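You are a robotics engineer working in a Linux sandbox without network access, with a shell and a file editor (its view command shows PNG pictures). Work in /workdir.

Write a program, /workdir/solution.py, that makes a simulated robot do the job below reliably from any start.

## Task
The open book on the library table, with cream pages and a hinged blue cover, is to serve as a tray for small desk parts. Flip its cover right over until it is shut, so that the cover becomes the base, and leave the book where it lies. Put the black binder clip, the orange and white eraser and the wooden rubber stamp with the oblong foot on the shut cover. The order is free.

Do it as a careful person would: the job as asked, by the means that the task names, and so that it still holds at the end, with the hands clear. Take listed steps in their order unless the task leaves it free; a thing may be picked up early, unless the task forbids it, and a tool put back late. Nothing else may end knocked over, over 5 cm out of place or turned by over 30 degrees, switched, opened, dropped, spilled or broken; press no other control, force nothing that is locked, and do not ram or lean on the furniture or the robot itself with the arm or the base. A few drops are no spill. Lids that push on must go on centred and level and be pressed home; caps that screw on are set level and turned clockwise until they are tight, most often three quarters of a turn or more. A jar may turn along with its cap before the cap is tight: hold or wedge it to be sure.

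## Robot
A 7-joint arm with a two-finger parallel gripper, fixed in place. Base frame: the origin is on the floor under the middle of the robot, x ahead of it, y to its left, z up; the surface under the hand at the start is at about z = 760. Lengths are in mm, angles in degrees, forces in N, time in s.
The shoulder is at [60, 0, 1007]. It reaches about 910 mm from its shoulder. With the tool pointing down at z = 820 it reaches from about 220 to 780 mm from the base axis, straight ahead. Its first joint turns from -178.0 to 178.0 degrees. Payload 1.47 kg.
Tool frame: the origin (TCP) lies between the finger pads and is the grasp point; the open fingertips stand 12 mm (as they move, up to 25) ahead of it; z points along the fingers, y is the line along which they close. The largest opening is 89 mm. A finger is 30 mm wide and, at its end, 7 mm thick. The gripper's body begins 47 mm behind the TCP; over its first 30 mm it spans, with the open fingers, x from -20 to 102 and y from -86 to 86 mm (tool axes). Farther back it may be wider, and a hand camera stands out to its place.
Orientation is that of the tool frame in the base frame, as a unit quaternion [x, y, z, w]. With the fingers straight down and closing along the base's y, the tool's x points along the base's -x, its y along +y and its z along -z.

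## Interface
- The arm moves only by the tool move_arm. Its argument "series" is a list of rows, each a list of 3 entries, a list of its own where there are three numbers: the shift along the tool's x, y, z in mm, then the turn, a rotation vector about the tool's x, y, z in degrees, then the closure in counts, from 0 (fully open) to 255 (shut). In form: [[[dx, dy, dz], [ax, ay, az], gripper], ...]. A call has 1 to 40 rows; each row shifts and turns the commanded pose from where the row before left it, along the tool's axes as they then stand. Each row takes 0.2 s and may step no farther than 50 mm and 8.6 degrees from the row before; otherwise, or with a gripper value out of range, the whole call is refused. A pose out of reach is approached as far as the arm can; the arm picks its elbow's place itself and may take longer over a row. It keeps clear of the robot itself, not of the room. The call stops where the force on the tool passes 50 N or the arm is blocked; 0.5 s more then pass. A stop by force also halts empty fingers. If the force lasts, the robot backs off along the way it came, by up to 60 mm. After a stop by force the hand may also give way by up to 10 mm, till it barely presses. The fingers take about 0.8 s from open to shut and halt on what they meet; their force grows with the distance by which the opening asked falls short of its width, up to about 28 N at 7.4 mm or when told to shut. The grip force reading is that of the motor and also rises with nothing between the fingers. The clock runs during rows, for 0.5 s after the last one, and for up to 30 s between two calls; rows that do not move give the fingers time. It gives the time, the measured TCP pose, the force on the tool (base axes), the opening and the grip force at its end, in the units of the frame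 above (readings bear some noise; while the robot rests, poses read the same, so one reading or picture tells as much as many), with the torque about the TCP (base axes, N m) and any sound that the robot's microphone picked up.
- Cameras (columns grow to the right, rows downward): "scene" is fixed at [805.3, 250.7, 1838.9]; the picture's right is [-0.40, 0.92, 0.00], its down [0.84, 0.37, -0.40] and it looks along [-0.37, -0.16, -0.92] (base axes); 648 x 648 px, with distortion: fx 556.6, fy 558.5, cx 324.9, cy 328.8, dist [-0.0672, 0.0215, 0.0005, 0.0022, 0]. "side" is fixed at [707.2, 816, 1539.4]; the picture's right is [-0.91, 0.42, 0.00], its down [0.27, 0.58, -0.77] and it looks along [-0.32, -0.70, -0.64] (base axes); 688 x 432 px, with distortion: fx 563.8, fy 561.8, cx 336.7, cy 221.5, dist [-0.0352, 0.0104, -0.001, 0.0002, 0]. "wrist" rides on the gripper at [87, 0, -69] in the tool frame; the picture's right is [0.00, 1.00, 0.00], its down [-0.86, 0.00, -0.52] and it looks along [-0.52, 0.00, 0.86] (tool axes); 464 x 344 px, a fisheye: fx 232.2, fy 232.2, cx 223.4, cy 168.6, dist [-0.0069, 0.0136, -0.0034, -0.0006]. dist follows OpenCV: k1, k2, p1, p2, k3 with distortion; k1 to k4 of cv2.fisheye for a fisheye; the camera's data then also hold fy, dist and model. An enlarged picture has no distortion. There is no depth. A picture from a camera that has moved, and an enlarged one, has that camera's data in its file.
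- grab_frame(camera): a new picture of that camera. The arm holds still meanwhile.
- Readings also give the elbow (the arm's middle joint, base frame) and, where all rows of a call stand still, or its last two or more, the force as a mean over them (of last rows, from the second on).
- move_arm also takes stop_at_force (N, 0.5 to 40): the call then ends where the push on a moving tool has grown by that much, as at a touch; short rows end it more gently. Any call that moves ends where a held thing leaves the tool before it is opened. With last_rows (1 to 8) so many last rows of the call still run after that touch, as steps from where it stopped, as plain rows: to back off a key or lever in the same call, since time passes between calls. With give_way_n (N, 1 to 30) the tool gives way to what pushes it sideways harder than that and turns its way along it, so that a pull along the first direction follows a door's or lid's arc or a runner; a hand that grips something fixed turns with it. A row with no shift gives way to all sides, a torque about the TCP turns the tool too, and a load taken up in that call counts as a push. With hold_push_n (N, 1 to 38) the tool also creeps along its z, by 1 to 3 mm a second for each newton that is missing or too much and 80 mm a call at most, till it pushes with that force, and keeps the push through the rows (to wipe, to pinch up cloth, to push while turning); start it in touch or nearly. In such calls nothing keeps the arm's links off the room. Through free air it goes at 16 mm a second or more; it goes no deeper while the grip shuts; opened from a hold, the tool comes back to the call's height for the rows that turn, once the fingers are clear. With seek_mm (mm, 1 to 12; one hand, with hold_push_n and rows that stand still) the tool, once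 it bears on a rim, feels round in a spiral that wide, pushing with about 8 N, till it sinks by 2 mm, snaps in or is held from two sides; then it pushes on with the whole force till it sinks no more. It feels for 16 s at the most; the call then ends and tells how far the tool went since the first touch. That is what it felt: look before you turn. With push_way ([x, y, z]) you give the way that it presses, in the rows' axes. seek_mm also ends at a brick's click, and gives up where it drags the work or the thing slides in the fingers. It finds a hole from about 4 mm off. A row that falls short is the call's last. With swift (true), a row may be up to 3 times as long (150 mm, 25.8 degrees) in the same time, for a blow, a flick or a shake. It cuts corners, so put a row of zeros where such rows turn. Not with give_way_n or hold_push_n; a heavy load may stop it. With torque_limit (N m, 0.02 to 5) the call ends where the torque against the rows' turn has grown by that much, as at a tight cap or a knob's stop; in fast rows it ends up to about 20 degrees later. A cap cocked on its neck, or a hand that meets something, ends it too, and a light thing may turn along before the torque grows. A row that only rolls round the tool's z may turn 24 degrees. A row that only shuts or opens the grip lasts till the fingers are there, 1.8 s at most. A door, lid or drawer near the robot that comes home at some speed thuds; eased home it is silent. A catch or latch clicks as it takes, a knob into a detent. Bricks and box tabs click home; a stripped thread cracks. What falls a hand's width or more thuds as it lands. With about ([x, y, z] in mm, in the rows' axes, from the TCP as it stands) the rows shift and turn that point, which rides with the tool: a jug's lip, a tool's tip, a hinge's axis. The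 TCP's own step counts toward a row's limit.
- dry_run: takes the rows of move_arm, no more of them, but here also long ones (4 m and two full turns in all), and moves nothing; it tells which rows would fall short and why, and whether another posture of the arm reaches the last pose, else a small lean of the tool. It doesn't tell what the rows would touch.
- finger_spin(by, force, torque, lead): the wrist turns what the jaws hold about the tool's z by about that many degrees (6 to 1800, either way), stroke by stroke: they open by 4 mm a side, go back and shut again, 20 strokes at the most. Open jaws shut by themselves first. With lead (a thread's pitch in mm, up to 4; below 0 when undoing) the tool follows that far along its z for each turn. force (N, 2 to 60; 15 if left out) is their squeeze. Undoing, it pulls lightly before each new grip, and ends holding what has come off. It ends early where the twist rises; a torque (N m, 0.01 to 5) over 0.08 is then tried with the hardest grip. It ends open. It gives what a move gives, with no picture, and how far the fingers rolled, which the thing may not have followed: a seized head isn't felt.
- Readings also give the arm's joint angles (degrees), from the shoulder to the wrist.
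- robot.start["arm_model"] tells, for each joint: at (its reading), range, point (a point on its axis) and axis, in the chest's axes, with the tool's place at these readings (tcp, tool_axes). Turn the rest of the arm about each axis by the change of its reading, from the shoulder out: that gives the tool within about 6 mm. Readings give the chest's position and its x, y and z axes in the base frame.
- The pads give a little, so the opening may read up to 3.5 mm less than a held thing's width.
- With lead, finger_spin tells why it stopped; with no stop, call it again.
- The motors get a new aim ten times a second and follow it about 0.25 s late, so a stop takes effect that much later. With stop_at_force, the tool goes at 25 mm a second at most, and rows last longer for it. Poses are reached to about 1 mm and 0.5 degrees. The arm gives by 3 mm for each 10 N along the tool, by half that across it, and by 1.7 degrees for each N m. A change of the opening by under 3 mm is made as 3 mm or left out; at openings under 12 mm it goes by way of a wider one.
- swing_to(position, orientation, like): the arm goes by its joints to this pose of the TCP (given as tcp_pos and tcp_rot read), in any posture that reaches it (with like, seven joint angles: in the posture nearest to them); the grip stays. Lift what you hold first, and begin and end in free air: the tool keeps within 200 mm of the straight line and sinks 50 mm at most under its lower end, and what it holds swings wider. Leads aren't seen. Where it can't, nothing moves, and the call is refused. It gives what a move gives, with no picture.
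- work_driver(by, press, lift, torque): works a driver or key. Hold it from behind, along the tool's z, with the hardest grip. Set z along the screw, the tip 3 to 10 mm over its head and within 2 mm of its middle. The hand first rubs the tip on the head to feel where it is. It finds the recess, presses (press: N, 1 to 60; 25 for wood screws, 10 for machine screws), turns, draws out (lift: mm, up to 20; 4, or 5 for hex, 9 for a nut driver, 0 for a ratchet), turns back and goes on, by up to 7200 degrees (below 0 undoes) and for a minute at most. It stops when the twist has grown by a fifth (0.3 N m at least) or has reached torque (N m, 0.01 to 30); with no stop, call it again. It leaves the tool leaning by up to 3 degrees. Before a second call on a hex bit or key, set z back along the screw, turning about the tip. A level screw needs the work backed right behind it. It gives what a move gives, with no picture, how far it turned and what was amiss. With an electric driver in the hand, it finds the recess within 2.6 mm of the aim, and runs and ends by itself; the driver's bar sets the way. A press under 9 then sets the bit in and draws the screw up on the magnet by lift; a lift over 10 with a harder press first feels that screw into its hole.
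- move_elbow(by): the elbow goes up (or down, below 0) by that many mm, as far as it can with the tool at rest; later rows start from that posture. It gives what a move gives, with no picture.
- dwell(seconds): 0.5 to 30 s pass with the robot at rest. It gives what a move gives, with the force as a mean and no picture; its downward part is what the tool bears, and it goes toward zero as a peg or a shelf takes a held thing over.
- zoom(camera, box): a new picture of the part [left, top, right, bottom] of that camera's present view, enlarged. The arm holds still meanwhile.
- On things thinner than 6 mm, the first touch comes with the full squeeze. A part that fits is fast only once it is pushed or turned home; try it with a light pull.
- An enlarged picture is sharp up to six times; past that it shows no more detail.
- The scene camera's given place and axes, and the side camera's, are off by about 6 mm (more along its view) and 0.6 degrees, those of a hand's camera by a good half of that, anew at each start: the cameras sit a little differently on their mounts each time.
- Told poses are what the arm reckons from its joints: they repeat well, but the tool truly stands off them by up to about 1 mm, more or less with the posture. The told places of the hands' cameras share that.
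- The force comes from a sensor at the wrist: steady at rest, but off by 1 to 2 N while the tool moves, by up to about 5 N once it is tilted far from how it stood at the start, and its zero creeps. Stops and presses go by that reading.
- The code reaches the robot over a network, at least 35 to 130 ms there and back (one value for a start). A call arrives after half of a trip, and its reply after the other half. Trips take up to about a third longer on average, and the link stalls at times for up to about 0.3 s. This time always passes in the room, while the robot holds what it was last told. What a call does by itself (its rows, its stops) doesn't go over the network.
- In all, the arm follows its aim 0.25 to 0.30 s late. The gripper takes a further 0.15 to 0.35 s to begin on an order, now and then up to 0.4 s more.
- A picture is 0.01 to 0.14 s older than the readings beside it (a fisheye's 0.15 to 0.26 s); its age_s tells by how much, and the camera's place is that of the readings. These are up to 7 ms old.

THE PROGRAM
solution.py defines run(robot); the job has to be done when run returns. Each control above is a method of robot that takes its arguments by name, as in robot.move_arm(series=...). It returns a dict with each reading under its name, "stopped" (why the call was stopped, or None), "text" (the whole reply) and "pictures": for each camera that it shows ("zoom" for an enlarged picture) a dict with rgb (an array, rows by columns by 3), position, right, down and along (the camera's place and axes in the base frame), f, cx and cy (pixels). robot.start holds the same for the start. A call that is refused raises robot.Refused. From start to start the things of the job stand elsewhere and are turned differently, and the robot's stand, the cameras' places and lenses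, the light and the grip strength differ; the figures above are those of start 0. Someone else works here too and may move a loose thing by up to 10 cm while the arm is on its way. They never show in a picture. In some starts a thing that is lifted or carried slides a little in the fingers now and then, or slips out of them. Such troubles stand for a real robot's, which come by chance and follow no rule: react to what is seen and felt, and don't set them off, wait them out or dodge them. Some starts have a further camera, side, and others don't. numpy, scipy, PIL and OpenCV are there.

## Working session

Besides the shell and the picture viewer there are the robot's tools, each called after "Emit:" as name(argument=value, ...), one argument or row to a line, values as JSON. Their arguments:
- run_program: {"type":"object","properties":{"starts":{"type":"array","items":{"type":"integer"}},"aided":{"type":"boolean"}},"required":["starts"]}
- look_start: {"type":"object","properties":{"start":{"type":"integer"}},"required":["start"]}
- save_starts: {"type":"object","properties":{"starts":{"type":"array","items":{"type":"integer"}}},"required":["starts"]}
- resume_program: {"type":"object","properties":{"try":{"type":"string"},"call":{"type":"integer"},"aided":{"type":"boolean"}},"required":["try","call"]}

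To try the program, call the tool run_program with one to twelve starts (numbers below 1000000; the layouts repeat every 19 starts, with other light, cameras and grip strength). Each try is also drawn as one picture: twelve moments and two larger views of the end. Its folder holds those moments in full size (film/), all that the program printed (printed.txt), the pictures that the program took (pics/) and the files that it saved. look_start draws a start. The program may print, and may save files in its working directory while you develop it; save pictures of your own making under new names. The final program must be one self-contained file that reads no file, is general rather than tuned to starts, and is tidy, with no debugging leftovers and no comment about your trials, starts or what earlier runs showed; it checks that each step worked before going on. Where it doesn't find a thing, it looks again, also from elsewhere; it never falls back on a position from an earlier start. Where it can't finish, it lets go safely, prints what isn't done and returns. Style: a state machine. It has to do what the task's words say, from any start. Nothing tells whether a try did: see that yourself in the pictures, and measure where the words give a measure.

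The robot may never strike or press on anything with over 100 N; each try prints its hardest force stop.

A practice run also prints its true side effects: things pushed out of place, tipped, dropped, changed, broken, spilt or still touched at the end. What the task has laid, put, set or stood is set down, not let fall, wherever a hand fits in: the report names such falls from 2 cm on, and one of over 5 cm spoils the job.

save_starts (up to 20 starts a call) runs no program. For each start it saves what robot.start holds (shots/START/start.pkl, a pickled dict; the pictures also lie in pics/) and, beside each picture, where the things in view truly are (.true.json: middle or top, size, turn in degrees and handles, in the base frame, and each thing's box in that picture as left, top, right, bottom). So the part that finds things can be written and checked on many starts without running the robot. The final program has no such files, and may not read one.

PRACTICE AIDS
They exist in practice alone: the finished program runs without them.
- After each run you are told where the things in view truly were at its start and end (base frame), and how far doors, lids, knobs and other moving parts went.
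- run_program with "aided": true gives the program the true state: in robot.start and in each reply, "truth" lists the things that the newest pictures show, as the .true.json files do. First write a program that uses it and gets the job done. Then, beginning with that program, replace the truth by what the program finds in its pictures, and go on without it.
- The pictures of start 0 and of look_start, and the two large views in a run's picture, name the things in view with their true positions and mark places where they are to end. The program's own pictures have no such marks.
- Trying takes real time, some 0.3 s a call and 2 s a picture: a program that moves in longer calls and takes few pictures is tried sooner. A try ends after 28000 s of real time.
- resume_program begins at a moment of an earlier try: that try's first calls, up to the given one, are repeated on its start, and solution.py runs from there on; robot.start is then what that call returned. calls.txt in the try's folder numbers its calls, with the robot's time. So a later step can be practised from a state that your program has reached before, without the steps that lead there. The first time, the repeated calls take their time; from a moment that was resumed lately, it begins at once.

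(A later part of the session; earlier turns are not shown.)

```bash
cd /workdir; cat src/d_hand.py src/e_plan.py
```

```text
# ---------------------------------------------------------------- the hand and its reach

WRIST_BEHIND_TCP, WRIST_OFFSET, ROLL_LIMIT = 247.0, 76.0, 140.0
UPPER_ARM, FOREARM, FOREARM_KINK, ARM_STRETCH = 298.0, 351.0, 12.7, 636.0


def fingertip(opening):
    """How far the fingertips stand ahead of the TCP; the fingers swing on links 55 mm long."""
    return np.sqrt(55.0**2 - (opening / 2 - 9) ** 2) - 30


def hand_pieces(opening):
    """Convex pieces of the hand in the tool's frame: fingers, knuckles and body."""
    tip, inner = fingertip(opening), opening / 2
    pieces = [np.vstack([corners((-20, 30), (-52, 52), [-47]), corners((-38, 38), (-52, 52), [-150])])]
    for s in (-1, 1):
        pieces.append(np.vstack([corners((-15, 15), (s * inner, s * (inner + 7)), [tip]),
                                 corners((-15, 15), (s * inner, s * (inner + 14)), (tip - 11, tip - 45))]))
        pieces.append(np.vstack([corners((-14, 14), (s * inner, s * (inner + 17)), [tip - 38]),
                                 corners((-12, 12), [s * (54 + 0.37 * opening)], [-42 - 0.3 * opening]),
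                                 corners((-12, 12), (s * inner / 2, s * 52), [-60])]))
    return pieces


def cloud(pieces, spacing=14.0):
    """Points all over convex pieces: their corners, and one more for each cell that they fill."""
    filling = np.array([a + t * (b - a) for piece in pieces for a, b in combinations(piece, 2)
                        for t in (0.25, 0.5, 0.75)])
    _, first = np.unique(np.floor(filling / spacing), axis=0, return_index=True)
    return np.vstack(pieces + [filling[first]])


@lru_cache
def hand_points(opening):
    """The whole hand, with its camera and the box on its other side, as points in the tool's frame."""
    camera = np.array([(x, y, z) for x, z in ((30, -110), (76, -78), (98, -66), (110, -88)) for y in (-14, 14)])
    return cloud(hand_pieces(opening) + [camera, corners((-55, -30), (-20, 20), (-84, -120))])


def outward(point):
    return unit((point - SHOULDER) * (1, 1, 0))


def aimed(pos, z, roll=0.0):
    """The tool pose that points along z; at a roll of 0 the last joint is mid-range."""
    return Pose(pos, turn(z, roll) @ frame(z, outward(pos - WRIST_BEHIND_TCP * unit(z))))


def roll_of(tool):
    x, y, _ = tool.rot[:, 0] @ frame(tool.z, outward(tool.pos - WRIST_BEHIND_TCP * tool.z))
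    return np.degrees(np.arctan2(y, x))


def wrist_of(tool):
    """Where the wrist is, from the shoulder."""
    behind = tool.pos - WRIST_BEHIND_TCP * tool.z - SHOULDER
    return behind - WRIST_OFFSET * unit(behind - (behind @ tool.z) * tool.z)


def overreach(tool):
    """How much (mm) the arm would have to stretch past its length; below 0 within reach."""
    return np.linalg.norm(wrist_of(tool)) - ARM_STRETCH


def wrist_bend(tool):
    """How far the tool is bent down from the line of the forearm; near 0 the wrist flips over."""
    wrist = wrist_of(tool)
    reach = np.linalg.norm(wrist)
    droop = np.degrees(np.arccos(np.clip((reach**2 + FOREARM**2 - UPPER_ARM**2) / (2 * reach * FOREARM), -1, 1)))
    return 90 - angle_between(tool.z, turn(np.cross(UP, wrist), droop + FOREARM_KINK + 90) @ wrist)


def reachable(*tools):
    return all(overreach(t) <= 0 and abs(roll_of(t)) <= ROLL_LIMIT and wrist_bend(t) >= 14 for t in tools)


def between(start, goal, count):
    """Evenly spaced tool poses from start to goal; the last joint never passes its stop."""
    first, last = roll_of(start), roll_of(goal)
    return [aimed(start.pos + t * (goal.pos - start.pos), start.z + t * (goal.z - start.z),
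                  first + t * (last - first)) for t in np.linspace(0, 1, count + 1)]


def viewpoint(target, distance, lean=12.0, sideways=0.0, roll=0.0):
    """A tool pose whose camera has the target in clear view; it leans out farther if it has to."""
    out = outward(target)
    for tilt in np.arange(lean, 70, 4):
        z = turn(out, sideways) @ turn(np.cross(out, UP), tilt) @ -UP
        rot = turn(z, roll) @ frame(z, out)
        sight = rot @ turn((0, 1, 0), -17) @ UP
        tool = Pose(target - sight * distance - rot @ CAMERA_IN_TOOL, rot)
        if overreach(tool) < -10:
            break
    return tool


# ---------------------------------------------------------------- planning

@dataclass
class Block:
    """An obstacle: a box, grown sideways by a radius."""
    pose: Pose
    half: np.ndarray
    radius: float = 0.0

    @classmethod
    def around(cls, pose, points):
        low, high = points.min(0), points.max(0)
        return cls(pose @ level((low + high) / 2), (high - low) / 2)

    def gaps(self, points):
        """Distance of each point from the block; below 0 inside it."""
        q = np.abs(self.pose.local(points)) - self.half
        side = np.hypot(*np.maximum(q[:, :2], 0).T) + np.minimum(q[:, :2].max(1), 0) - self.radius
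        return np.hypot(np.maximum(side, 0), np.maximum(q[:, 2], 0)) + np.minimum(np.maximum(side, q[:, 2]), 0)


FLAT_THINGS = Block(TABLE, np.array([2000.0, 2000.0, 15.0]))


def clearance(points, blocks):
    return min((block.gaps(points).min() for block in blocks), default=np.inf)


class Tabletop:
    """A map of the table from the fixed camera: where it is bare, and how far its edge is."""

    SCALE, RADIUS = 10.0, 1200
    PLANE = TABLE.shifted(SHOULDER * (1, 1, 0))

    def __init__(self):
        self.bare = self.inland = self.room = self.points = None

    def update(self, view):
        sheet = Sheet(view, self.PLANE, self.RADIUS, self.SCALE)
        wood = cv2.morphologyEx((sheet.colour("table") > 0.5).astype(np.uint8), cv2.MORPH_OPEN, np.ones((5, 5)))
        self.bare = wood if self.bare is None else self.bare | wood
        top = np.zeros_like(wood)
        if self.bare.any():
            fill(top, np.argwhere(self.bare)[:, ::-1], 1)
        self.inland, self.room = (cv2.distanceTransform(area, cv2.DIST_L2, 5) * self.SCALE for area in (top, self.bare))
        self.points = sheet.points

    def cell(self, point):
        col, row = ((self.PLANE.local(point)[:2] + self.RADIUS) / self.SCALE).round().astype(int)
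        return row, col

    def is_inland(self, point):
        return self.inland[self.cell(point)] > 55

    def risk(self, point):
        """How unwise it is to carry a thing there: high up, near the edge or over other things."""
        inland, room = self.inland[self.cell(point)], self.room[self.cell(point)]
        return 3 + 6 * (room < min(inland, 25)) + (point[2] - TABLE_Z) * np.exp(-inland / 90)

    def handy_spots(self, near, count=3):
        """Roomy places on the bare table near a point, at a distance where the hand can tilt every way."""
        distance, way = (np.linalg.norm((self.points - point)[..., :2], axis=2) for point in (SHOULDER, near))
        merit, spots = np.minimum(self.room, 100) - 0.3 * np.abs(distance - 560) - 0.15 * way, []
        for _ in range(count):
            row, col = np.unravel_index(merit.argmax(), merit.shape)
            if self.room[row, col] > 55 and distance[row, col] < 750:
                spots.append(self.points[row, col])
            cv2.circle(merit, (int(col), int(row)), 9, -1e3, -1)
        return spots


def plan_route(start, goal, shape, blocks, margin=25.0, tabletop=None):
    """Tool poses from start to goal that keep the shape (points in the tool's frame) off the blocks.

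    With a map of the table, the route is one for carrying: it stays low and bends away from the edge.
    """
    blocks = blocks + [FLAT_THINGS]
    length = np.linalg.norm((goal.pos - start.pos)[:2])
    turning = max(start.degrees_from(goal), abs(roll_of(goal) - roll_of(start)))
    straight = between(start, goal, int(max(length / 30, turning / 12)) + 2)
    share = np.linspace(0, 1, len(straight))
    ends = [clearance(tool.apply(shape), blocks) for tool in (start, goal)]
    needs = np.minimum(margin, np.minimum(ends[0] + 0.4 * share * length, ends[1] + 0.4 * (1 - share) * length)) - 2
    sideways = np.cross(goal.pos - start.pos, UP) / max(length, 1.0)
    best = (np.inf, None)
    for bend in (0, -0.1, 0.1, -0.2, 0.2, -0.3, 0.3):
        path = [tool.shifted(sideways * 4 * bend * length * t * (1 - t)) for tool, t in zip(straight, share)]
        heights = []
        for tool, need in zip(path, needs):
            points = tool.apply(shape) - tool.pos[2] * UP
            height = min(start.pos[2], goal.pos[2]) if tabletop else tool.pos[2]
            while clearance(points + height * UP, blocks) < need:
                height += 8
            heights.append(height)
        heights[0], heights[-1] = start.pos[2], goal.pos[2]
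        heights = np.max(heights - 1.5 * length * np.abs(share[:, None] - share), axis=1)
        path = [tool.shifted((height - tool.pos[2]) * UP) for tool, height in zip(path, heights)]
        cost = 1000 * max(0.0, *map(overreach, path))
        if not tabletop and cost == 0:
            return path + [goal]
        if tabletop:
            cost += sum(tabletop.risk(b.pos) * np.linalg.norm(b.pos - a.pos) for a, b in zip(path, path[1:]))
        best = min(best, (cost, path), key=lambda option: option[0])
    return best[1] + [goal]


CAGE_OPENING, CAGE_DEPTH = 44.0, 18.0


def plan_flip(cover):
    """Tool poses that cage the open cover's fore-edge and carry it over: (before, arc, after), or None.

    The edge rides on the lower finger, passes to the other one at the top, and slides off at the end.
    """
    free = cover.rot[:, 0]
    for lean, shift, sign in product((12, 24, 36), (0, -25, -50), (1, -1)):
        hinge_line = cover.rot[:, 1] * np.sign(cover.rot[:, 1] @ outward(cover.pos))
        hinge = cover.pos - HALF_W * free + shift * hinge_line
        across = unit(np.cross(hinge_line, UP))
        across *= -np.sign(across @ free)
        normal = np.cross(across, hinge_line)
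        normal *= np.sign(normal[2])

        def radial(angle):
            return np.cos(np.radians(angle)) * across + np.sin(np.radians(angle)) * normal

        def caging(angle):
            tilt = np.interp(angle, (6, 183), (-62, 55))
            closing = radial(tilt)
            z = np.cos(np.radians(lean)) * radial(tilt - 90) + np.sin(np.radians(lean)) * hinge_line
            offset = closing * np.clip((angle - 90) / 25, -1, 1) * CAGE_OPENING / 2
            pos = hinge + 2 * HALF_W * radial(angle) + offset - z * (fingertip(CAGE_OPENING) - CAGE_DEPTH)
            return Pose(pos, frame(z, sign * np.cross(closing, z)))

        opened = np.degrees(np.arctan2(free @ normal, free @ across)) % 360
        arc = [caging(angle) for angle in np.linspace(opened + 4.5, 9, 46)]
        before = arc[0].shifted(55 * free)
        after = arc[-1].shifted(40 * across - 5 * normal)
        if reachable(before.shifted(60 * UP), before, *arc, after, after.shifted(80 * UP)):
            return before, arc, after
    return None


RETREAT = 55.0      # how far the fingers draw back from a part that they have let go


@dataclass
class Transfer:
    """How to take a part and where to let it go; held is the part's pose in the tool's frame."""
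    source: Sighting
    width: float
    opening: float
    grip: Pose
    held: Pose
    release: Pose
    target: Sighting

    @property
    def hover(self):
        return self.grip.shifted(-90 * self.grip.z)


def lowest(tool, points, surface):
    """The height over the surface of the lowest of these points in the tool's frame."""
    return surface.local(tool.apply(points))[:, 2].min()


def grip_options(sighting, tool_now):
    """The ways to grip a part within reach, as (cost, grip, tool pose), the cheapest first."""
    up, options = sighting.surface.z, []
    for grip, sign in product(sighting.part.grips, (1, -1)):
        axis = sign * sighting.pose.rot @ grip.axis
        if abs(axis @ up) > 0.25:
            continue
        point, hand = sighting.pose.apply(grip.point), hand_points(grip.width)
        tips = hand[hand[:, 2] > 0]
        askew = [(0, 0)] + ([] if sighting.part is STAMP else list(product((0, -6, 6, -12, 12), (0, -20, 20)))[1:])
        for (lean, skew), pitch in product(askew, range(-60, 61, 5)):
            y = turn(up, skew) @ axis
            rot = turn(y, pitch) @ frame(-up, np.cross(y, -up)) @ turn((1, 0, 0), lean)
            tool = Pose(point + rot[:, 2] * (19 - fingertip(grip.width)), rot)
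            tool = tool.shifted(up * max(0.0, 1.5 - lowest(tool, tips, sighting.surface)))
            if reachable(tool, tool.shifted(45 * UP), tool.shifted(-90 * tool.z)):
                cost = grip.cost + 0.5 * abs(pitch) + 1.5 * abs(lean) + 2 * abs(skew) + 0.03 * abs(roll_of(tool))
                options.append((cost + 0.06 * tool.degrees_from(tool_now), grip, tool))
    return sorted(options, key=lambda option: option[0])


def crowding(tool, opening, surface, blocks):
    """A cost for how near the hand comes to things on its way in to this pose; infinite if it hits."""
    hand = hand_points(opening)
    if lowest(tool, hand[hand[:, 2] < -20], surface) < 12:
        return np.inf
    gap = clearance(np.vstack([tool.apply(hand) - back * tool.z for back in (0, 30, 60, 90)]), blocks)
    return np.inf if gap < 4 else 3 * max(0.0, 20 - gap)


def plan_transfer(sighting, targets, blocks_on, tool_now):
    """The cheapest way to bring a part to any of the (cost, sighting) targets, or None.

    blocks_on(surface) gives the obstacles for work on that surface.
    """
    at_source, at_target = blocks_on(sighting.surface), blocks_on(targets[0][1].surface)
    best, best_cost = None, np.inf
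    for cost, grip, tool in grip_options(sighting, tool_now)[:400]:
        if cost + targets[0][0] >= best_cost:
            break
        openings = [min(WIDE_OPEN, grip.width + play) for play in (28, 16)]
        extra, opening = min((crowding(tool, o, sighting.surface, at_source) + 15 * k, o)
                             for k, o in enumerate(openings))
        held = tool.inverse() @ sighting.pose
        axis, point = held.rot @ grip.axis, held.apply(grip.point)
        rot = shortest_turn(axis, (0, np.sign(axis[1]), 0)) @ held.rot
        held = Pose(point * (1, 0, 1) - rot @ grip.point, rot)
        for target_cost, target in targets:
            total = cost + extra + target_cost
            if total >= best_cost:
                break
            up, release = target.surface.z, target.pose @ held.inverse()
            if release.z @ up > -0.4:
                continue
            drop = max(0.0, 1 - lowest(release, hand_points(grip.width), target.surface))
            release = release.shifted(drop * up)
            if drop < 10 and reachable(release, release.shifted(50 * up), release.shifted(-RETREAT * release.z)):
                total += drop + 0.03 * abs(roll_of(release)) + 0.2 * angle_between(release.z, -up)
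                total += crowding(release, openings[1], target.surface, at_target)
                if total < best_cost:
                    best, best_cost = Transfer(sighting, grip.width, opening, tool, held, release, target), total
    return best


def free_targets(part, rest, surface, poses, blocks):
    """Those of the (cost, pose) pairs where the part has room, as (cost, sighting), the cheapest first."""
    body, targets = cloud([points for _, points in part.pieces] + part.wires), []
    outline = np.inf if surface is TABLE else np.array([HALF_W, HALF_L]) - 14
    for cost, pose in poses:
        gap = clearance(pose.apply(body), blocks)
        if gap > 6 and (np.abs(surface.local(pose.apply(part.points))[:, :2]) < outline).all():
            targets.append((cost + 2 * max(0.0, 18 - gap), Sighting(part, rest, surface, pose, 0.0, 0.0)))
    return sorted(targets, key=lambda target: target[0])


def on_cover(part, rest, cover):
    """Poses on the cover as (cost, pose): best in the part's own slot, and crosswise to the slope."""
    slot = part.slot * -np.sign(cover.rot[2, 1])
    return [(0.4 * abs(x) + 0.6 * abs(y - slot) + 25 * abs(np.sin(np.radians(yaw))), part.resting(rest, cover, x, y, yaw))
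            for x, y, yaw in product((0, -24, 24), range(-70, 71, 14), range(0, 360, 30))]


def on_table(sighting, rest, spots):
    """Poses at these spots as (cost, pose): in the rest, or so near to it that the part falls into it."""
    part = sighting.part
    now, then = (np.array(part.rests[name][0], float) for name in (sighting.rest, rest))
    ups = [(0.0, then)]
    if rest != sighting.rest:
        ups += [(tilt, turn(np.cross(then, now), tilt) @ then) for tilt in (part.settles / 2, part.settles)]
    return [(0.7 * tilt + 0.1 * np.linalg.norm((spot - sighting.middle)[:2]), part.touching(up, TABLE, *spot[:2], yaw))
            for spot, (tilt, up), yaw in product(spots, ups, range(0, 360, 20))]


def plan_next_move(sighting, cover, tabletop, blocks_on, tool_now):
    """The transfer that gets the part farthest toward standing on the cover, or None.

    A fallen part is first turned toward upright on the table, if need be at a handier spot.
    """
    part, rest = sighting.part, sighting.rest
    better = part.rests[rest][1]
    spots = tabletop.handy_spots(sighting.middle)
    here = [sighting.middle] if sighting.surface is TABLE and tabletop.is_inland(sighting.middle) else []
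    choices = []
    if better is None or sighting.surface is not TABLE:
        choices.append((better or rest, cover, on_cover(part, better or rest, cover)))
    if better is not None:
        choices.append((better, TABLE, on_table(sighting, better, here + spots)))
    if sighting.surface is TABLE:
        elsewhere = [spot for spot in spots if np.linalg.norm(spot - sighting.middle) > 80]
        choices.append((rest, TABLE, on_table(sighting, rest, elsewhere[:1])))
    for goal, surface, poses in choices:
        targets = free_targets(part, goal, surface, poses, blocks_on(surface))
        transfer = targets and plan_transfer(sighting, targets, blocks_on, tool_now)
        if transfer:
            return transfer
    return None
```

```bash
cd /workdir; cat src/f_robot.py src/g_job.py
```

```text
# ---------------------------------------------------------------- the robot

FREE_AIR_Z = TABLE_Z + 350


class Mishap(Exception):
    """A step did not go as planned."""


class Arm:
    """Moves the tool through poses given in the base frame, and checks that it gets there."""

    def __init__(self, robot):
        self.robot, self.reading, self.closure, self.holding = robot, robot.start, 0, False

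    @property
    def tool(self):
        return Pose(np.array(self.reading["tcp_pos"], float), Rotation.from_quat(self.reading["tcp_rot"]).as_matrix())

    @property
    def opening(self):
        return float(np.clip(self.reading["opening"], 0, WIDE_OPEN))

    def take(self, reading):
        """Take in the reply to a move; returns why the move was stopped, or None."""
        self.reading, stopped = reading, reading["stopped"]
        if self.holding and (self.opening < 5 or "left the tool" in (stopped or "")):
            self.holding = False
            raise Mishap("the part slipped out of the fingers")
        return stopped

    def run_rows(self, rows, **options):
        """Run the rows; returns why they were stopped, or None."""
        for first in range(0, len(rows), 40):
            stopped = self.take(self.robot.move_arm(series=rows[first:first + 40], **options))
            if stopped:
                return stopped
        return None

    def rows_through(self, poses, step):
        rows, last = [], self.tool
        for goal in poses:
            count = int(max(np.linalg.norm(goal.pos - last.pos) / step, goal.degrees_from(last) / 7)) + 1
            path = between(last, goal, count)
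            while max(a.degrees_from(b) for a, b in zip(path, path[1:])) > 8:
                path = between(last, goal, len(path))
            for a, b in zip(path, path[1:]):
                turning = Rotation.from_matrix(a.rot.T @ b.rot).as_rotvec(degrees=True)
                rows.append([a.local(b.pos).tolist(), turning.tolist(), self.closure])
            last = goal
        return rows

    def check_arrival(self, goal):
        if not self.tool.close_to(goal, 5, 3):
            raise Mishap("the arm fell short of its goal")

    def move(self, *poses, step=45.0):
        """Go through free air."""
        stopped = self.run_rows(self.rows_through(poses, step))
        if stopped:
            raise Mishap(stopped)
        self.check_arrival(poses[-1])

    def feel(self, goal, force, step=5.0):
        """Go slowly toward the goal; returns whether the tool touched something on the way."""
        if self.run_rows(self.rows_through([goal], step), stop_at_force=force):
            return True
        self.check_arrival(goal)
        return False

    def jaws(self, opening):
        self.holding, self.closure = False, int(np.clip(round(255 * (1 - opening / WIDE_OPEN)), 0, 255))
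        self.run_rows([[[0, 0, 0], [0, 0, 0], self.closure]])

    def rise(self, height):
        """Go straight up to this height, as far as the arm can."""
        if self.tool.pos[2] < height:
            self.run_rows(self.rows_through([self.tool.shifted((height - self.tool.pos[2]) * UP)], 30))

    def back_off(self, distance):
        """Draw the fingers straight back, as far as the arm can."""
        self.run_rows(self.rows_through([self.tool.shifted(-distance * self.tool.z)], 15))

    @property
    def twisted(self):
        """Whether the elbow or the wrist has wandered so far that a joint may run into its stop."""
        _, _, upper_arm, _, forearm, bend, _ = self.reading["joint angles"]
        return abs(upper_arm) > 30 or abs(forearm) > 100 or bend < 0

    def take_working_posture(self):
        """Rise into free air and point down, with the elbow up and the last joint mid-range."""
        self.rise(FREE_AIR_Z)
        x, y, _ = out = outward(self.tool.pos)
        goal = aimed(self.tool.pos - max(0.0, (self.tool.pos - SHOULDER) @ out - 500) * out, -UP)
        try:
            self.take(self.robot.swing_to(position=goal.pos.tolist(),
                                          orientation=Rotation.from_matrix(goal.rot).as_quat().tolist(),
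                                          like=[float(np.degrees(np.arctan2(y, x))), 0, 0, 90, 0, 90, 0]))
        except self.robot.Refused:
            self.take(self.robot.move_elbow(by=200))
            twist = self.reading["joint angles"][6]
            count = int(abs(twist) / 20) + 1
            self.run_rows([[[0, 0, 0], [0, 0, -twist / count], self.closure]] * count)


class Eyes:
    """Takes pictures; keeps each camera's table colour and the hand camera's mounting error."""

    def __init__(self, robot, arm):
        self.robot, self.arm = robot, arm
        self.fixed = [camera for camera in ("scene", "side") if camera in robot.start["pictures"]]
        self.table_colours = {}
        self.mount_error = np.zeros(6)

    def view(self, camera, picture):
        table = self.table_colours.get(camera, USUAL_TABLE_COLOUR)
        if camera != "wrist":
            return View(picture, table)
        tool = self.arm.tool
        return View(picture, table, [tool.apply(p) for p in hand_pieces(self.arm.opening)], self.mount_error)

    def look(self, camera="wrist"):
        picture = self.robot.grab_frame(camera=camera)["pictures"][camera]
        colour, known = table_colour(picture["rgb"]), self.table_colours.get(camera)
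        if colour is not None and (known is None or (np.abs(colour - known)[:2] < 0.2).all()):
            self.table_colours[camera] = colour
        return self.view(camera, picture)

    def close_up(self, wide, point, radius):
        """An enlarged view round the point; the wide view itself if the point lies outside it."""
        facing = Pose(point, frame(point - wide.eye, wide.camera.rot[:, 0]))
        box = wide.box_around(facing.apply(corners((-radius, radius), (-radius, radius), [0])))
        if box is None:
            return wide
        return self.view("wrist", self.robot.zoom(camera="wrist", box=box)["pictures"]["zoom"])


# ---------------------------------------------------------------- the job

class State(Enum):
    PREPARE = auto()
    FIND_BOOK = auto()
    CALIBRATE = auto()
    SHUT_COVER = auto()
    INSPECT = auto()
    FIND_PART = auto()
    AIM = auto()
    GRIP = auto()
    CARRY = auto()
    SET_DOWN = auto()
    RECOVER = auto()
    END = auto()


MOST_STEPS, MOST_FLIPS, MOST_SEARCHES, MOST_LOOKS, MOST_MISHAPS = 300, 4, 12, 4, 25
WORK_AREA = (SHOULDER + (300, 0, 0), 650)       # middle and radius


class Job:
    """The state machine. Each state is a method that does one step, checks it and names the next."""

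    def __init__(self, robot):
        self.robot, self.arm = robot, Arm(robot)
        self.eyes = Eyes(robot, self.arm)
        self.tabletop = Tabletop()
        self.cover = self.tin = None
        self.shut = self.calibrated = False
        self.seen = {}                  # part -> its latest sighting
        self.placed, self.handled, self.given_up = set(), set(), set()
        self.part = self.transfer = self.doubted = None
        self.looked_from = []           # the poses over the grip from which the part in hand was seen
        self.missed = []                # the places where the fingers closed on nothing that fitted
        self.evidence = Counter()       # rest -> summed gain of the part in hand, since it last moved
        self.tries = Counter()

    def run(self):
        state = State.PREPARE
        for _ in range(MOST_STEPS):
            if state is State.END or self.tries["mishaps"] > MOST_MISHAPS:
                break
            try:
                state = getattr(self, state.name.lower())()
            except (Mishap, self.robot.Refused) as trouble:
                print(f"{state.name}: {trouble}")
                self.tries["mishaps"] += 1
                state = State.RECOVER
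        self.end(state is State.END)

    # ---- what is known about the table

    def obstacles(self, surface=TABLE, without=None):
        """The other parts and, for work off the cover, the book on its tin."""
        blocks = [Block.around(sighting.pose, points) for part, sighting in self.seen.items()
                  if part is not without for _, points in part.pieces]
        if self.cover is None or surface is not TABLE:
            return blocks
        blocks.append(Block.around(self.cover, corners((-HALF_W, HALF_W), (-HALF_L, HALF_L), (0, -28 if self.shut else -4))))
        if not self.shut:
            blocks.append(Block.around(self.cover, corners((-3 * HALF_W, -HALF_W), (-HALF_L, HALF_L), (10, -130))))
        elif self.tin:
            blocks.append(Block(level(self.tin[0] - 100 * UP), np.array([0, 0, 102.0]), self.tin[1]))
        else:
            blocks.append(Block(self.cover.shifted(-90 * UP), np.array([HALF_W, HALF_L, 60]), 20.0))
        return blocks

    def travel(self, goal):
        shape = hand_points(round(self.arm.opening))
        self.arm.move(*plan_route(self.arm.tool, goal, shape, self.obstacles(), margin=35.0))

    def go_and_face(self, target, distance, **direction):
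        """Bring the hand's camera to bear on the target, from farther off if anything is in the way."""
        if self.arm.twisted:
            self.arm.take_working_posture()
        shape, blocks = hand_points(WIDE_OPEN), self.obstacles()
        while clearance(viewpoint(target, distance, **direction).apply(shape), blocks) < 45:
            distance += 30
        self.travel(viewpoint(target, distance, **direction))

    def rests_of(self, part):
        return list(part.rests) if part in self.handled else ["upright"]

    def survey(self):
        """Views of the table: from the fixed cameras first, then from the hand, all round."""
        for camera in self.eyes.fixed:
            yield self.eyes.look(camera)
        for bearing in (0, 30, -30, 60, -60):
            target = (SHOULDER + turn(UP, bearing) @ (600, 0, 0)) * (1, 1, 0) + TABLE.pos
            self.go_and_face(target, 480, lean=25)
            yield self.eyes.look()

    def measure_cover(self, near, **direction):
        """Look down on the book and fit its cover; returns the close view, or None if it is not there."""
        self.go_and_face(near, 340, **direction)
        wide = self.eyes.look()

        def guesses():
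            if self.cover is not None:
                yield self.cover, self.shut
            yield from filter(None, [find_cover(wide, near, 200)])

        for rough, shut in guesses():
            view = self.eyes.close_up(wide, rough.pos, 165)
            share, cover = fit_cover(view, "cover" if shut else "cream", rough)
            if share > 0.55 and angle_between(cover.z, UP) < 30:
                self.cover, self.shut = cover, shut
                return view
        return None

    def note_parts(self, view, parts, centre, radius):
        """Update the places of these parts from a view, where it shows them well."""
        for part in parts:
            found = spot_part(view, part, TABLE, self.rests_of(part), centre, radius)
            if found and found[0].quality > (SURE_FIT if part in self.seen else GOOD_FIT):
                self.seen[part] = found[0]

    def take_stock(self, parts):
        scene = self.eyes.look("scene")
        self.tabletop.update(scene)
        self.note_parts(scene, parts, *WORK_AREA)

    def sight_part(self, near, surface, radius):
        """Look for the part in hand round a point with the hand's camera; returns whether it is seen."""
        part, rests = self.part, self.rests_of(self.part)
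        wide = self.eyes.look()
        for rough in spot_part(wide, part, surface, rests, near, radius)[:2]:
            fits = fit_part(self.eyes.close_up(wide, rough.middle, 75), part, surface, rough.middle, rests, 65)
            misses = sum(np.linalg.norm(place - fits[0].middle) < 25 for place in self.missed)
            if fits[0].quality < GOOD_FIT + 0.07 * misses:
                continue
            if part not in self.seen or np.linalg.norm(fits[0].middle - self.seen[part].middle) > 30:
                self.evidence.clear()
            self.evidence.update({fit.rest: fit.gain + UPRIGHT_BONUS * (fit.rest == "upright") for fit in fits})
            self.seen[part] = max(fits, key=lambda fit: self.evidence[fit.rest])
            for other in set(self.seen) - self.placed - {part}:
                self.note_parts(wide, [other], self.seen[other].middle, 130)
            return True
        return False

    def still_there(self, place, shown):
        """Judge a last look from close by, where glare and the hand's shadow can mislead.

        A doubt is overruled once the thing has been measured anew and found at the same place.
        """
        confirmed = self.doubted is not None and np.linalg.norm(self.doubted - place) < 5
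        self.doubted = None if shown or confirmed else place
        return shown or confirmed

    def lower_and_let_go(self, release, surface):
        """Lower the held part until it bears on the surface, open the fingers and draw them back."""
        height = np.inf
        for _ in range(4):
            if not self.arm.feel(release.shifted(-14 * surface.z), 2, step=1.5):
                raise Mishap(f"the {self.part.name} met nothing where it was to stand")
            before, height = height, (self.arm.tool.pos - release.pos) @ surface.z
            if height < 5 or before - height < 2.5:
                break
        if height > 18:
            raise Mishap(f"the {self.part.name} met something too early")
        self.arm.jaws(min(WIDE_OPEN, self.transfer.width + 16))
        self.arm.back_off(RETREAT)

    def let_go_below(self):
        """The last resort with a held part: set it on whatever lies under it."""
        tool = self.arm.tool
        self.arm.run_rows(self.arm.rows_through([tool.shifted((TABLE_Z - tool.pos[2]) * UP)], 3), stop_at_force=2)
        self.arm.jaws(min(WIDE_OPEN, self.transfer.width + 16))
        self.arm.back_off(RETREAT)

    def carry_to(self, release, surface):
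        part, transfer = self.part, self.transfer
        shape = np.vstack([hand_points(transfer.width), transfer.held.apply(cloud([p for _, p in part.pieces] + part.wires))])
        lifted, above = self.arm.tool.shifted(40 * UP), release.shifted(25 * surface.z)
        route = plan_route(lifted, above, shape, self.obstacles(without=part), tabletop=self.tabletop)
        self.arm.move(lifted, *route)

    # ---- the states

    def prepare(self):
        self.take_stock(PARTS)
        self.arm.take_working_posture()
        self.arm.jaws(WIDE_OPEN)
        return State.FIND_BOOK

    def find_book(self):
        self.tries["book"] += 1
        if self.tries["book"] > 3 * MOST_FLIPS:
            return State.END
        if self.cover is None or not self.measure_cover(self.cover.pos):
            clues = (find_cover(view, *WORK_AREA) for view in self.survey())
            if not any(self.measure_cover(clue[0].pos) for clue in clues if clue):
                return State.END
        if self.shut:
            return State.INSPECT
        return State.SHUT_COVER if self.calibrated else State.CALIBRATE

    def calibrate(self):
        """See the open cover from three sides, which tells how the hand's camera sits on its mount."""
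        self.calibrated, shots = True, []
        for sideways, roll in ((0, 0), (18, 75), (-18, -75)):
            self.go_and_face(self.cover.pos, 320, sideways=sideways, roll=roll)
            view = self.eyes.close_up(self.eyes.look(), self.cover.pos, 145)
            share, cover = fit_cover(view, "cream", self.cover)
            if share > 0.6:
                shots.append((view, cover))
        if len(shots) >= 2:
            mount_error, cover, disagreement = fit_mount(shots)
            if disagreement < 3:
                self.eyes.mount_error, self.cover = mount_error, cover
                return State.SHUT_COVER
        return State.FIND_BOOK

    def shut_cover(self):
        self.tries["flips"] += 1
        flip = plan_flip(self.cover)
        if flip is None or self.tries["flips"] > MOST_FLIPS:
            return State.END
        before, arc, after = flip
        self.arm.jaws(CAGE_OPENING)
        self.travel(before)
        if not self.still_there(self.cover.pos, edge_in_place(self.eyes.look(), self.cover)):
            raise Mishap("the cover is not where it was")
        if self.arm.feel(arc[0], 4):
            raise Mishap("a finger met the cover's edge")
        self.arm.move(*arc, step=20)
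        self.arm.move(after, step=3)
        self.arm.move(after.shifted(80 * UP))
        self.arm.jaws(WIDE_OPEN)
        self.cover, self.shut = self.cover @ Pose(np.array([-2 * HALF_W, 0, 5]), np.eye(3)), True
        return State.INSPECT

    def inspect(self):
        """Check that the book is shut, see which parts lie well on it, and choose the next one."""
        expected = {part for part, sighting in self.seen.items() if sighting.surface is not TABLE}
        found = {}
        for sideways, lean in ((0, 12), (25, 12), (-25, 12), (0, -10)):
            view = self.measure_cover(self.cover.pos, sideways=sideways, lean=lean)
            if view is None or not self.shut:
                return State.FIND_BOOK
            self.tin = self.tin or find_tin(view, self.cover)
            for part in self.handled:
                sighting = part_on_cover(view, part, self.cover)
                if sighting and (part not in found or sighting.quality > found[part].quality):
                    found[part] = sighting
            if expected <= set(found) and all(map(lies_well, found.values())):
                break
        self.seen = {part: sighting for part, sighting in self.seen.items() if part not in expected} | found
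        self.placed = {part for part, sighting in found.items() if lies_well(sighting)}
        left = [part for part in PARTS if part not in self.placed | self.given_up]
        if not left:
            return State.END
        self.take_stock([part for part in left if part not in found])
        self.part = left[0]
        self.missed.clear()
        return State.FIND_PART

    def find_part(self):
        part = self.part
        self.tries[part] += 1
        self.evidence.clear()
        self.looked_from.clear()
        if self.tries[part] <= MOST_SEARCHES:
            for (near, surface), sideways in zip(self.clues(), cycle((0, 25, -25))):
                self.go_and_face(near, 320, lean=20, sideways=sideways)
                if self.sight_part(near, surface, 160):
                    return State.AIM
        self.given_up.add(part)
        return State.INSPECT

    def clues(self):
        """Places where the part in hand may be, the likeliest first."""
        part = self.part
        if part in self.seen:
            yield self.seen[part].middle, self.seen[part].surface
        self.handled.add(part)
        for view in self.survey():
            for rough in spot_part(view, part, TABLE, self.rests_of(part), *WORK_AREA)[:2]:
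                if rough.quality > 0.45:
                    yield rough.middle, TABLE

    def aim(self):
        """Plan the transfer, and go on looking from over the grip until the plan holds still."""
        part, sighting = self.part, self.seen[self.part]

        def blocks_on(surface):
            return self.obstacles(surface, without=part)

        self.transfer = plan_next_move(sighting, self.cover, self.tabletop, blocks_on, self.arm.tool)
        if not self.transfer:
            self.tries[part] += 2
            raise Mishap(f"no way to take the {part.name} where it lies")
        hover = self.transfer.hover
        self.arm.jaws(self.transfer.opening)
        self.travel(hover)
        if len(self.looked_from) >= MOST_LOOKS or any(last.close_to(hover, 20, 20) for last in self.looked_from[-1:]):
            return State.GRIP
        self.looked_from.append(hover)
        return State.AIM if self.sight_part(sighting.middle, sighting.surface, 130) else State.FIND_PART

    def grip(self):
        part, transfer = self.part, self.transfer
        source = transfer.source
        touched = self.arm.feel(transfer.grip, 6)
        filled = Silhouette(self.eyes.look(), part, source.middle, 60, 0.5).filled(source.pose)
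        there = self.still_there(source.middle, filled > 0.4)
        if there and (not touched or self.arm.tool.close_to(transfer.grip, 4, 3)):
            self.arm.jaws(0)
            if abs(self.arm.opening - transfer.width) < 5:
                self.arm.holding = True
                return State.CARRY
            self.handled.add(part)
            self.missed.append(source.middle)
            self.arm.jaws(transfer.opening)
        print(f"GRIP: the {part.name} was not between the fingers")
        self.arm.move(transfer.hover, step=20)
        return State.FIND_PART

    def carry(self):
        self.handled.add(self.part)
        self.carry_to(self.transfer.release, self.transfer.target.surface)
        return State.SET_DOWN

    def set_down(self):
        target = self.transfer.target
        self.lower_and_let_go(self.transfer.release, target.surface)
        self.seen[self.part] = target
        self.arm.jaws(WIDE_OPEN)
        return State.FIND_PART if target.surface is TABLE else State.INSPECT

    def recover(self):
        """Put a held part back where it came from, free the fingers, and take stock again."""
        if self.arm.holding:
            self.tries["put back"] += 1
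            if self.tries["put back"] <= 2:
                if self.arm.twisted:
                    self.arm.take_working_posture()
                self.carry_to(self.transfer.grip, self.transfer.source.surface)
                self.lower_and_let_go(self.transfer.grip, self.transfer.source.surface)
            else:
                self.let_go_below()
        else:
            self.arm.back_off(RETREAT)
        self.tries["put back"] = 0
        self.arm.jaws(WIDE_OPEN)
        return State.INSPECT if self.shut else State.FIND_BOOK

    def end(self, hands_clear):
        """Leave the hand empty and clear of everything, and tell what is not done."""
        try:
            if self.arm.holding:
                self.let_go_below()
            if not hands_clear:
                self.arm.back_off(RETREAT)
        except (Mishap, self.robot.Refused) as trouble:
            print(f"END: {trouble}")
        missing = [] if self.shut else ["the cover is not shut"]
        missing += [f"the {part.name} is not on the cover" for part in PARTS if part not in self.placed]
        print("Not done: " + "; ".join(missing) if missing else "Done: the book is shut, with all three parts on it.")


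def run(robot):
    Job(robot).run()
```

```bash
cd /workdir; cat dev/hook.py dev/x1.py dev/tr.sh dev/build.sh dev/show.py; ls runs/017_start19
```

```text
# ======================= dev hook (not in the final file)
import pickle, time, traceback
LOG = []; LINES = []; TRUTH = {}
def say(*a): LINES.append(' '.join(str(x) for x in a))
def r1(v): return np.round(np.asarray(v, float), 1).tolist()
class Spy:
    def __init__(s, robot): s.r = robot; s.start = robot.start; s.Refused = robot.Refused; s.tag = ''; s.n = 0; s.note(robot.start); s.job = None
    def note(s, rep):
        t = rep.get('truth') or []
        TRUTH.update({x['name']: x for x in t}); return t
    def __getattr__(s, name):
        def call(**k):
            rep = getattr(s.r, name)(**k); t = s.note(rep); s.n += 1
            a = s.job.arm
            if name in ('grab_frame', 'zoom'):
                pic = rep['pictures']['zoom' if name == 'zoom' else k['camera']]
                tag = s.tag + (' zoom' if name == 'zoom' else '') if k['camera'] == 'wrist' else k['camera']
                LOG.append((tag, pic, t, a.opening, a.tool.pos, a.tool.rot, s.job.eyes.mount_error.copy()))
            else:
                odd = [l for l in rep['text'].split('\n') if 'heard' in l or 'short' in l or 'sound' in l]
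                say('   call', s.n, name, len(k.get('series', [])), rep.get('time_s'), rep.get('tcp_pos'), 'F', rep.get('ft_force'), 'w', rep.get('opening'), 'q', [round(x) for x in rep['joint angles']], rep['stopped'] or '', odd or '')
            return rep
        return call
def wrap_state(name):
    f = getattr(Job, name)
    def g(self):
        self.robot.tag = name + (' ' + self.part.name if self.part and name != 'inspect' else ''); t0 = time.process_time()
        say('>>', self.robot.tag, 'call', self.robot.n, 'pic', len(LOG)); SEQ.append(name[:2] if name[0] != 'f' else name[0] + name[5])
        try: return f(self)
        finally:
            say('   cpu', round(time.process_time() - t0, 1))
            if name in ('find_book', 'calibrate', 'inspect') and self.cover and 'book cover' in TRUTH:
                say('   cover err', r1(self.cover.pos - TRUTH['book cover']['centre']), 'shut', self.shut, 'mount', r1(self.eyes.mount_error), 'tin', self.tin and (r1(self.tin[0]), round(self.tin[1])), [p.name for p in self.placed])
            if name == 'aim' and self.transfer:
                t = self.transfer
                say('   plan w', t.width, t.opening, 'tilt', round(angle_between(t.grip.z, -UP)), 'roll', round(roll_of(t.grip)), round(roll_of(t.release)), 'over', round(overreach(t.grip)), '->', t.target.rest, r1(t.target.surface.local(t.target.middle)))
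    setattr(Job, name, g)
SEQ = []
for _s in State:
    if _s is not State.END: wrap_state(_s.name.lower())
_fit_part = fit_part
def fit_part(view, part, surface, near, rests, radius=75.0, scale=0.5):
    f = _fit_part(view, part, surface, near, rests, radius, scale)
    if scale == 0.5 and f:
        t = TRUTH.get(part.name)
        say('   fit', part.name, f[0].rest, f'q{f[0].quality:.2f}', r1(f[0].middle), [(x.rest[:6], round(x.gain)) for x in f[:3]], t and ('err', r1(f[0].middle - t['centre']), 'tilt', t['tilt']))
    return f
_fit_cover = fit_cover
def fit_cover(view, colour, guess):
    q, p = _fit_cover(view, colour, guess); t = TRUTH.get('book cover')
    say('   fit_cover', colour, round(q, 2), r1(p.pos - guess.pos), t and r1(p.pos - t['centre']))
    return q, p
_fit_mount = fit_mount
def fit_mount(shots):
    r = _fit_mount(shots); say('   mount resid', round(r[2], 2)); return r
def run(robot):
    spy = Spy(robot); job = Job(spy); spy.job = job
    try:
        globals().get('experiment', Job.run)(job)
    except Exception:
        print(traceback.format_exc()[-900:])
    finally:
        print(' '.join(SEQ))
        pickle.dump(LOG, open('log.pkl', 'wb')); open('lines.txt', 'w').write('\n'.join(LINES) + '\n')


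# experiment: lay each part down in a fallen rest first (table or cover), then let the job right it
def experiment(job):
    global plan_next_move
    rng = np.random.default_rng(int(abs(job.arm.tool.pos.sum() * 10)))
    real = plan_next_move; done = set(); choice = {}
    for p in PARTS:
        rests = {ERASER: ['left side', 'left side', 'sleeve end', 'right side'], CLIP: ['back'], STAMP: ['label up', 'label down', 'short side']}[p]
        choice[p] = (rests[rng.integers(len(rests))], rng.random() < ON_COVER)
    print({p.name: c for p, c in choice.items()})
    def fake(sighting, cover, tabletop, blocks_on, tool):
        p = sighting.part
        if p in done: return real(sighting, cover, tabletop, blocks_on, tool)
        rest, on = choice[p]; keep = p.settles; p.settles = min(keep, 24)
        poses = on_table(sighting, rest, [sighting.middle] + tabletop.handy_spots(sighting.middle))
        p.settles = keep
        if on:
            poses = [(c, cover @ level([0, p.slot * 0.6 * -np.sign(cover.rot[2, 1]), 0] - TABLE.pos - sighting.middle * (1, 1, 0)) @ q) for c, q in poses[:54]]
        s = cover if on else TABLE
        t = free_targets(p, rest, s, poses, blocks_on(s))
        t = t and plan_transfer(sighting, t, blocks_on, tool)
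        if t: return t
        print('cannot lay', p.name); done.add(p); return real(sighting, cover, tabletop, blocks_on, tool)
    plan_next_move = fake
    sd = Job.set_down
    def set_down(self):
        done.add(self.part); return sd(self)
    Job.set_down = set_down
    job.run()
ON_COVER = 0.0
#!/bin/sh
# compact trace: tr.sh RUN [start pattern] [lines]
sed -E 's/F \[[^]]*\]//; s/q \[[^]]*\]//; s/; the commanded pose.*//; s/changed by as much as was asked//' /workdir/runs/$1/lines.txt | grep -vE "cpu|move_arm 1 |mount|fit_cover" | awk "/${2:-.}/{f=1} f" | head -${3:-60} | cut -c1-200
#!/bin/sh
cd /workdir; cat src/[a-z]_*.py "$@" > solution.py; python -c "import ast;ast.parse(open('solution.py').read())" && wc -l solution.py
import pickle,cv2,numpy as np,sys
def show(items,cols=3,name='/workdir/pics/c3_a.png',w=464):
    out=[]
    for f,idx in items:
        L=pickle.load(open(f'/workdir/runs/{f}/log.pkl','rb'))
        if isinstance(idx,str): idx=[i for i,l in enumerate(L) if l[0]==idx]
        for k in idx:
            i=L[k][1]['rgb']; s=w/max(i.shape[:2]); i=cv2.resize(i,None,fx=s,fy=s,interpolation=cv2.INTER_AREA); c=np.zeros((w,w,3),np.uint8); c[:i.shape[0],:i.shape[1]]=i[:w,:w]
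            cv2.putText(c,f'{k} {L[k][0]}',(3,15),0,0.5,(255,255,0)); out.append(c)
    while len(out)%cols: out.append(out[0]*0)
    cv2.imwrite(name,np.vstack([np.hstack(out[k:k+cols]) for k in range(0,len(out),cols)])[...,::-1])
if __name__=='__main__':
    a=sys.argv[1:]; show([(f,eval(i) if i[0]=='[' else i) for f,i in zip(a[::2],a[1::2])])
calls.txt
film.png
lines.txt
log.pkl
printed.txt
solution.py
```

```bash
cd /workdir; cat runs/017_start19/printed.txt; dev/tr.sh 017_start19 "find_part eraser" 70
```

```text
{'eraser': ('left side', False), 'binder clip': ('back', False), 'rubber stamp': ('short side', False)}
cannot lay rubber stamp
Done: the book is shut, with all three parts on it.
pr fb ca sh in fp ai ai gr ca se fp ai ai gr ca se in fp ai ai gr ca se fp ai ai gr ca se fp ai ai gr ca se in fp ai ai gr ca se in
>> find_part eraser call 31 pic 14
   call 32 move_arm 14 57.5 [559.0, -45.6, 991.5]  w 88.4   
   fit eraser upright q0.94 [627.4, -43.9, 766.0] [('uprigh', 1624)] ('err', [1.4, -0.9, 0.0], 'tilt', 0)
>> aim eraser call 34 pic 16
   call 36 move_arm 18 64.5 [635.2, -21.2, 871.9]  w 88.4   
   fit eraser upright q0.87 [626.2, -43.8, 766.0] [('uprigh', 1518)] ('err', [0.2, -0.8, 0.0], 'tilt', 0)
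   plan w 62 89.0 tilt 15 roll -71 -94 over -124 -> left side [627.4, -43.9, 12.0]
>> aim eraser call 38 pic 18
   call 40 move_arm 4 68.5 [633.3, -21.0, 872.5]  w 88.4   
   plan w 62 89.0 tilt 15 roll -72 -94 over -127 -> left side [626.2, -43.8, 12.0]
>> grip eraser call 40 pic 18
   call 41 move_arm 19 72.9 [625.9, -43.9, 784.0]  w 88.4   
>> carry eraser call 43 pic 19
   call 44 move_arm 19 79.5 [619.2, -60.9, 807.3]  w 62.0   
>> set_down eraser call 44 pic 19
   call 45 move_arm 26 83.8 [619.2, -60.9, 783.4]  w 62.0  stopped in row 18: the force on the tool 
   call 47 move_arm 4 86.6 [602.8, -106.7, 809.0]  w 78.0   
>> find_part eraser call 48 pic 19
   call 49 move_arm 21 92.6 [550.8, -39.0, 996.4]  w 88.8   
   fit eraser upright q0.94 [623.3, -56.9, 766.0] [('uprigh', 1613), ('left s', 919), ('right ', 919)] ('err', [-1.7, -13.9, -13.0], 'tilt', 78)
>> aim eraser call 51 pic 21
   call 53 move_arm 6 96.9 [624.0, -56.3, 875.5]  w 50.0   
   fit eraser upright q0.91 [622.0, -56.8, 766.0] [('uprigh', 1462), ('left s', 855), ('right ', 855)] ('err', [-3.0, -13.8, -13.0], 'tilt', 78)
   plan w 22 50 tilt 0 roll 15 79 over -145 -> upright [0.0, -56.0, 6.0]
>> aim eraser call 55 pic 23
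   call 57 move_arm 4 100.1 [622.0, -56.6, 876.8]  w 50.0   
   plan w 22 50 tilt 0 roll 15 79 over -146 -> upright [0.0, -56.0, 6.0]
>> grip eraser call 57 pic 23
   call 58 move_arm 19 104.5 [621.9, -56.8, 785.1]  w 50.0   
>> carry eraser call 60 pic 24
   call 61 move_arm 18 111.1 [536.7, 324.1, 921.9]  w 22.0   
>> set_down eraser call 61 pic 24
   call 62 move_arm 27 115.4 [532.8, 321.3, 897.8]  w 22.0  stopped in row 18: the force on the tool 
   call 64 move_arm 4 118.0 [542.7, 326.1, 952.0]  w 38.0   
>> inspect call 65 pic 24
   call 66 move_arm 18 123.8 [451.7, 258.1, 1135.8]  w 88.8   
   fit eraser upright q0.89 [530.6, 318.9, 876.5] [('uprigh', 1529), ('left s', 1239), ('right ', 1239)] ('err', [1.6, -0.1, -1.5], 'tilt', 168)
>> find_part binder clip call 69 pic 27
   call 70 move_arm 16 128.5 [673.3, -35.6, 991.8]  w 88.8   
   fit binder clip upright q0.90 [747.4, -39.0, 768.0] [('uprigh', 844)] ('err', [2.4, -1.0, 0.0], 'tilt', 0)
>> aim binder clip call 72 pic 29
   call 74 move_arm 18 135.0 [737.4, -42.5, 879.2]  w 60.0   
   fit binder clip upright q0.92 [745.9, -40.4, 768.0] [('uprigh', 920)] ('err', [0.9, -2.4, 0.0], 'tilt', 0)
   plan w 32 60 tilt 12 roll 71 93 over -39 -> back [747.4, -39.0, 27.4]
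>> aim binder clip call 76 pic 31
   call 78 move_arm 4 138.0 [747.2, -42.4, 876.9]  w 60.0   
   plan w 32 60 tilt 10 roll 73 93 over -16 -> back [745.9, -40.4, 27.4]
>> grip binder clip call 78 pic 31
   call 79 move_arm 19 142.4 [741.8, -27.1, 788.9]  w 60.0   
>> carry binder clip call 81 pic 32
   call 82 move_arm 19 148.3 [741.7, -16.8, 810.3]  w 32.0   
>> set_down binder clip call 82 pic 32
   call 83 move_arm 26 152.6 [741.6, -17.5, 786.3]  w 32.0  stopped in row 19: the force on the tool 
   call 85 move_arm 4 155.2 [733.0, 31.2, 811.2]  w 48.0   
>> find_part binder clip call 86 pic 32
   call 87 move_arm 10 159.2 [732.5, 30.6, 1109.8]  w 88.8   
   call 88 swing_to 0 161.7 [559.5, 22.9, 1109.3]  w 88.8   
   call 89 move_arm 8 163.9 [670.8, -35.8, 1012.7]  w 88.8   
   fit binder clip back q0.87 [744.9, -35.7, 785.1] [('back', 475), ('uprigh', 241), ('left e', 230)] ('err', [1.9, -7.7, 0.1], 'tilt', 97)
>> aim binder clip call 91 pic 34
   call 93 move_arm 20 171.6 [746.7, -57.6, 875.5]  w 60.0   
   fit binder clip back q0.93 [744.1, -36.2, 785.1] [('back', 1065), ('uprigh', 977), ('right ', 678)] ('err', [1.1, -8.2, 0.1], 'tilt', 97)
   plan w 32 60 tilt 15 roll 79 93 over -16 -> upright [744.9, -35.7, 16.5]
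>> aim binder clip call 95 pic 36
   call 97 move_arm 4 175.1 [744.1, -58.7, 876.4]  w 60.0   
   plan w 32 60 tilt 15 roll 81 93 over -19 -> upright [744.1, -36.2, 16.5]
>> grip binder clip call 97 pic 36
   call 98 move_arm 19 179.6 [743.9, -34.8, 788.3]  w 60.0   
>> carry binder clip call 100 pic 37
   call 101 move_arm 19 186.0 [744.2, -31.9, 810.5]  w 32.4   
```

```bash
cd /workdir; cat runs/017_start20/printed.txt; dev/tr.sh 017_start20 "find_part binder" 60 | grep -v call
```

```text
{'eraser': ('left side', False), 'binder clip': ('back', False), 'rubber stamp': ('label up', False)}
CARRY: the part slipped out of the fingers
Done: the book is shut, with all three parts on it.
pr fb ca sh in fp ai ai gr ca se fp ai ai gr ca se fp ai ai gr ca se in fp ai ai gr ca se fp ai ai ai ai gr ca re in fp ai ai gr ca se in fp ai ai gr ca se fp ai ai gr ca se fp ai ai gr ca se in
   fit binder clip upright q0.92 [738.3, -8.1, 768.0] [('uprigh', 891)] ('err', [0.3, -1.1, 0.0], 'tilt', 0)
   fit binder clip upright q0.91 [737.2, -7.6, 768.0] [('uprigh', 895)] ('err', [-0.8, -0.6, 0.0], 'tilt', 0)
   plan w 32 60 tilt 37 roll 44 85 over -112 -> back [738.3, -8.1, 27.4]
   plan w 32 60 tilt 37 roll 44 85 over -113 -> back [737.2, -7.6, 27.4]
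   fit binder clip back q0.81 [735.9, -18.7, 785.1] [('back', 425), ('left e', 217), ('right ', 215)] ('err', [-0.1, -1.7, 0.1], 'tilt', 97)
   fit binder clip back q0.91 [736.2, -13.3, 785.1] [('back', 862), ('uprigh', 790), ('left e', 553)] ('err', [0.2, 3.7, 0.1], 'tilt', 97)
   plan w 32 60 tilt 15 roll 99 94 over -49 -> upright [735.9, -18.7, 16.5]
   fit binder clip back q0.85 [736.7, -18.3, 785.1] [('back', 661), ('uprigh', 645), ('left e', 444)] ('err', [0.7, -1.3, 0.1], 'tilt', 97)
   plan w 32 60 tilt 0 roll -75 94 over -36 -> upright [736.2, -13.3, 23.0]
   fit binder clip back q0.80 [736.2, -19.6, 785.1] [('back', 442), ('left e', 283), ('right ', 267)] ('err', [0.2, -2.6, 0.1], 'tilt', 97)
   plan w 32 60 tilt 15 roll -82 86 over -47 -> upright [736.7, -18.3, 23.0]
   plan w 32 60 tilt 15 roll -84 85 over -45 -> upright [736.2, -19.6, 23.0]
   fit eraser upright q0.89 [491.4, 423.3, 877.1] [('uprigh', 1529), ('left s', 1259), ('right ', 1259)] ('err', [1.4, -0.7, -0.9], 'tilt', 12)
   fit binder clip back q0.53 [395.9, 439.3, 914.3] [('back', 402), ('uprigh', 373), ('right ', 269)] ('err', [-326.1, 472.3, 152.3], 'tilt', 166)
   fit binder clip left end q0.30 [507.6, 312.2, 895.5] [('left e', -105), ('right ', -120), ('back', -141)] ('err', [-214.4, 345.2, 133.5], 'tilt', 166)
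   fit binder clip left end q0.00 [486.1, 411.9, 889.6] [('left e', -43), ('right ', -57), ('back', -266)] ('err', [-235.9, 444.9, 127.6], 'tilt', 166)
   fit binder clip upright q0.86 [721.9, -34.6, 768.0] [('uprigh', 592), ('back', 571), ('right ', 298)] ('err', [-0.1, -1.6, 6.0], 'tilt', 166)
   fit binder clip upright q0.93 [721.7, -34.4, 768.0] [('uprigh', 1030), ('back', 730), ('left e', 670)] ('err', [-0.3, -1.4, 6.0], 'tilt', 166)
   plan w 32 60 tilt 0 roll 73 90 over -53 -> upright [-0.0, 56.0, 8.0]
   plan w 32 60 tilt 0 roll 73 90 over -53 -> upright [-0.0, 56.0, 8.0]
```

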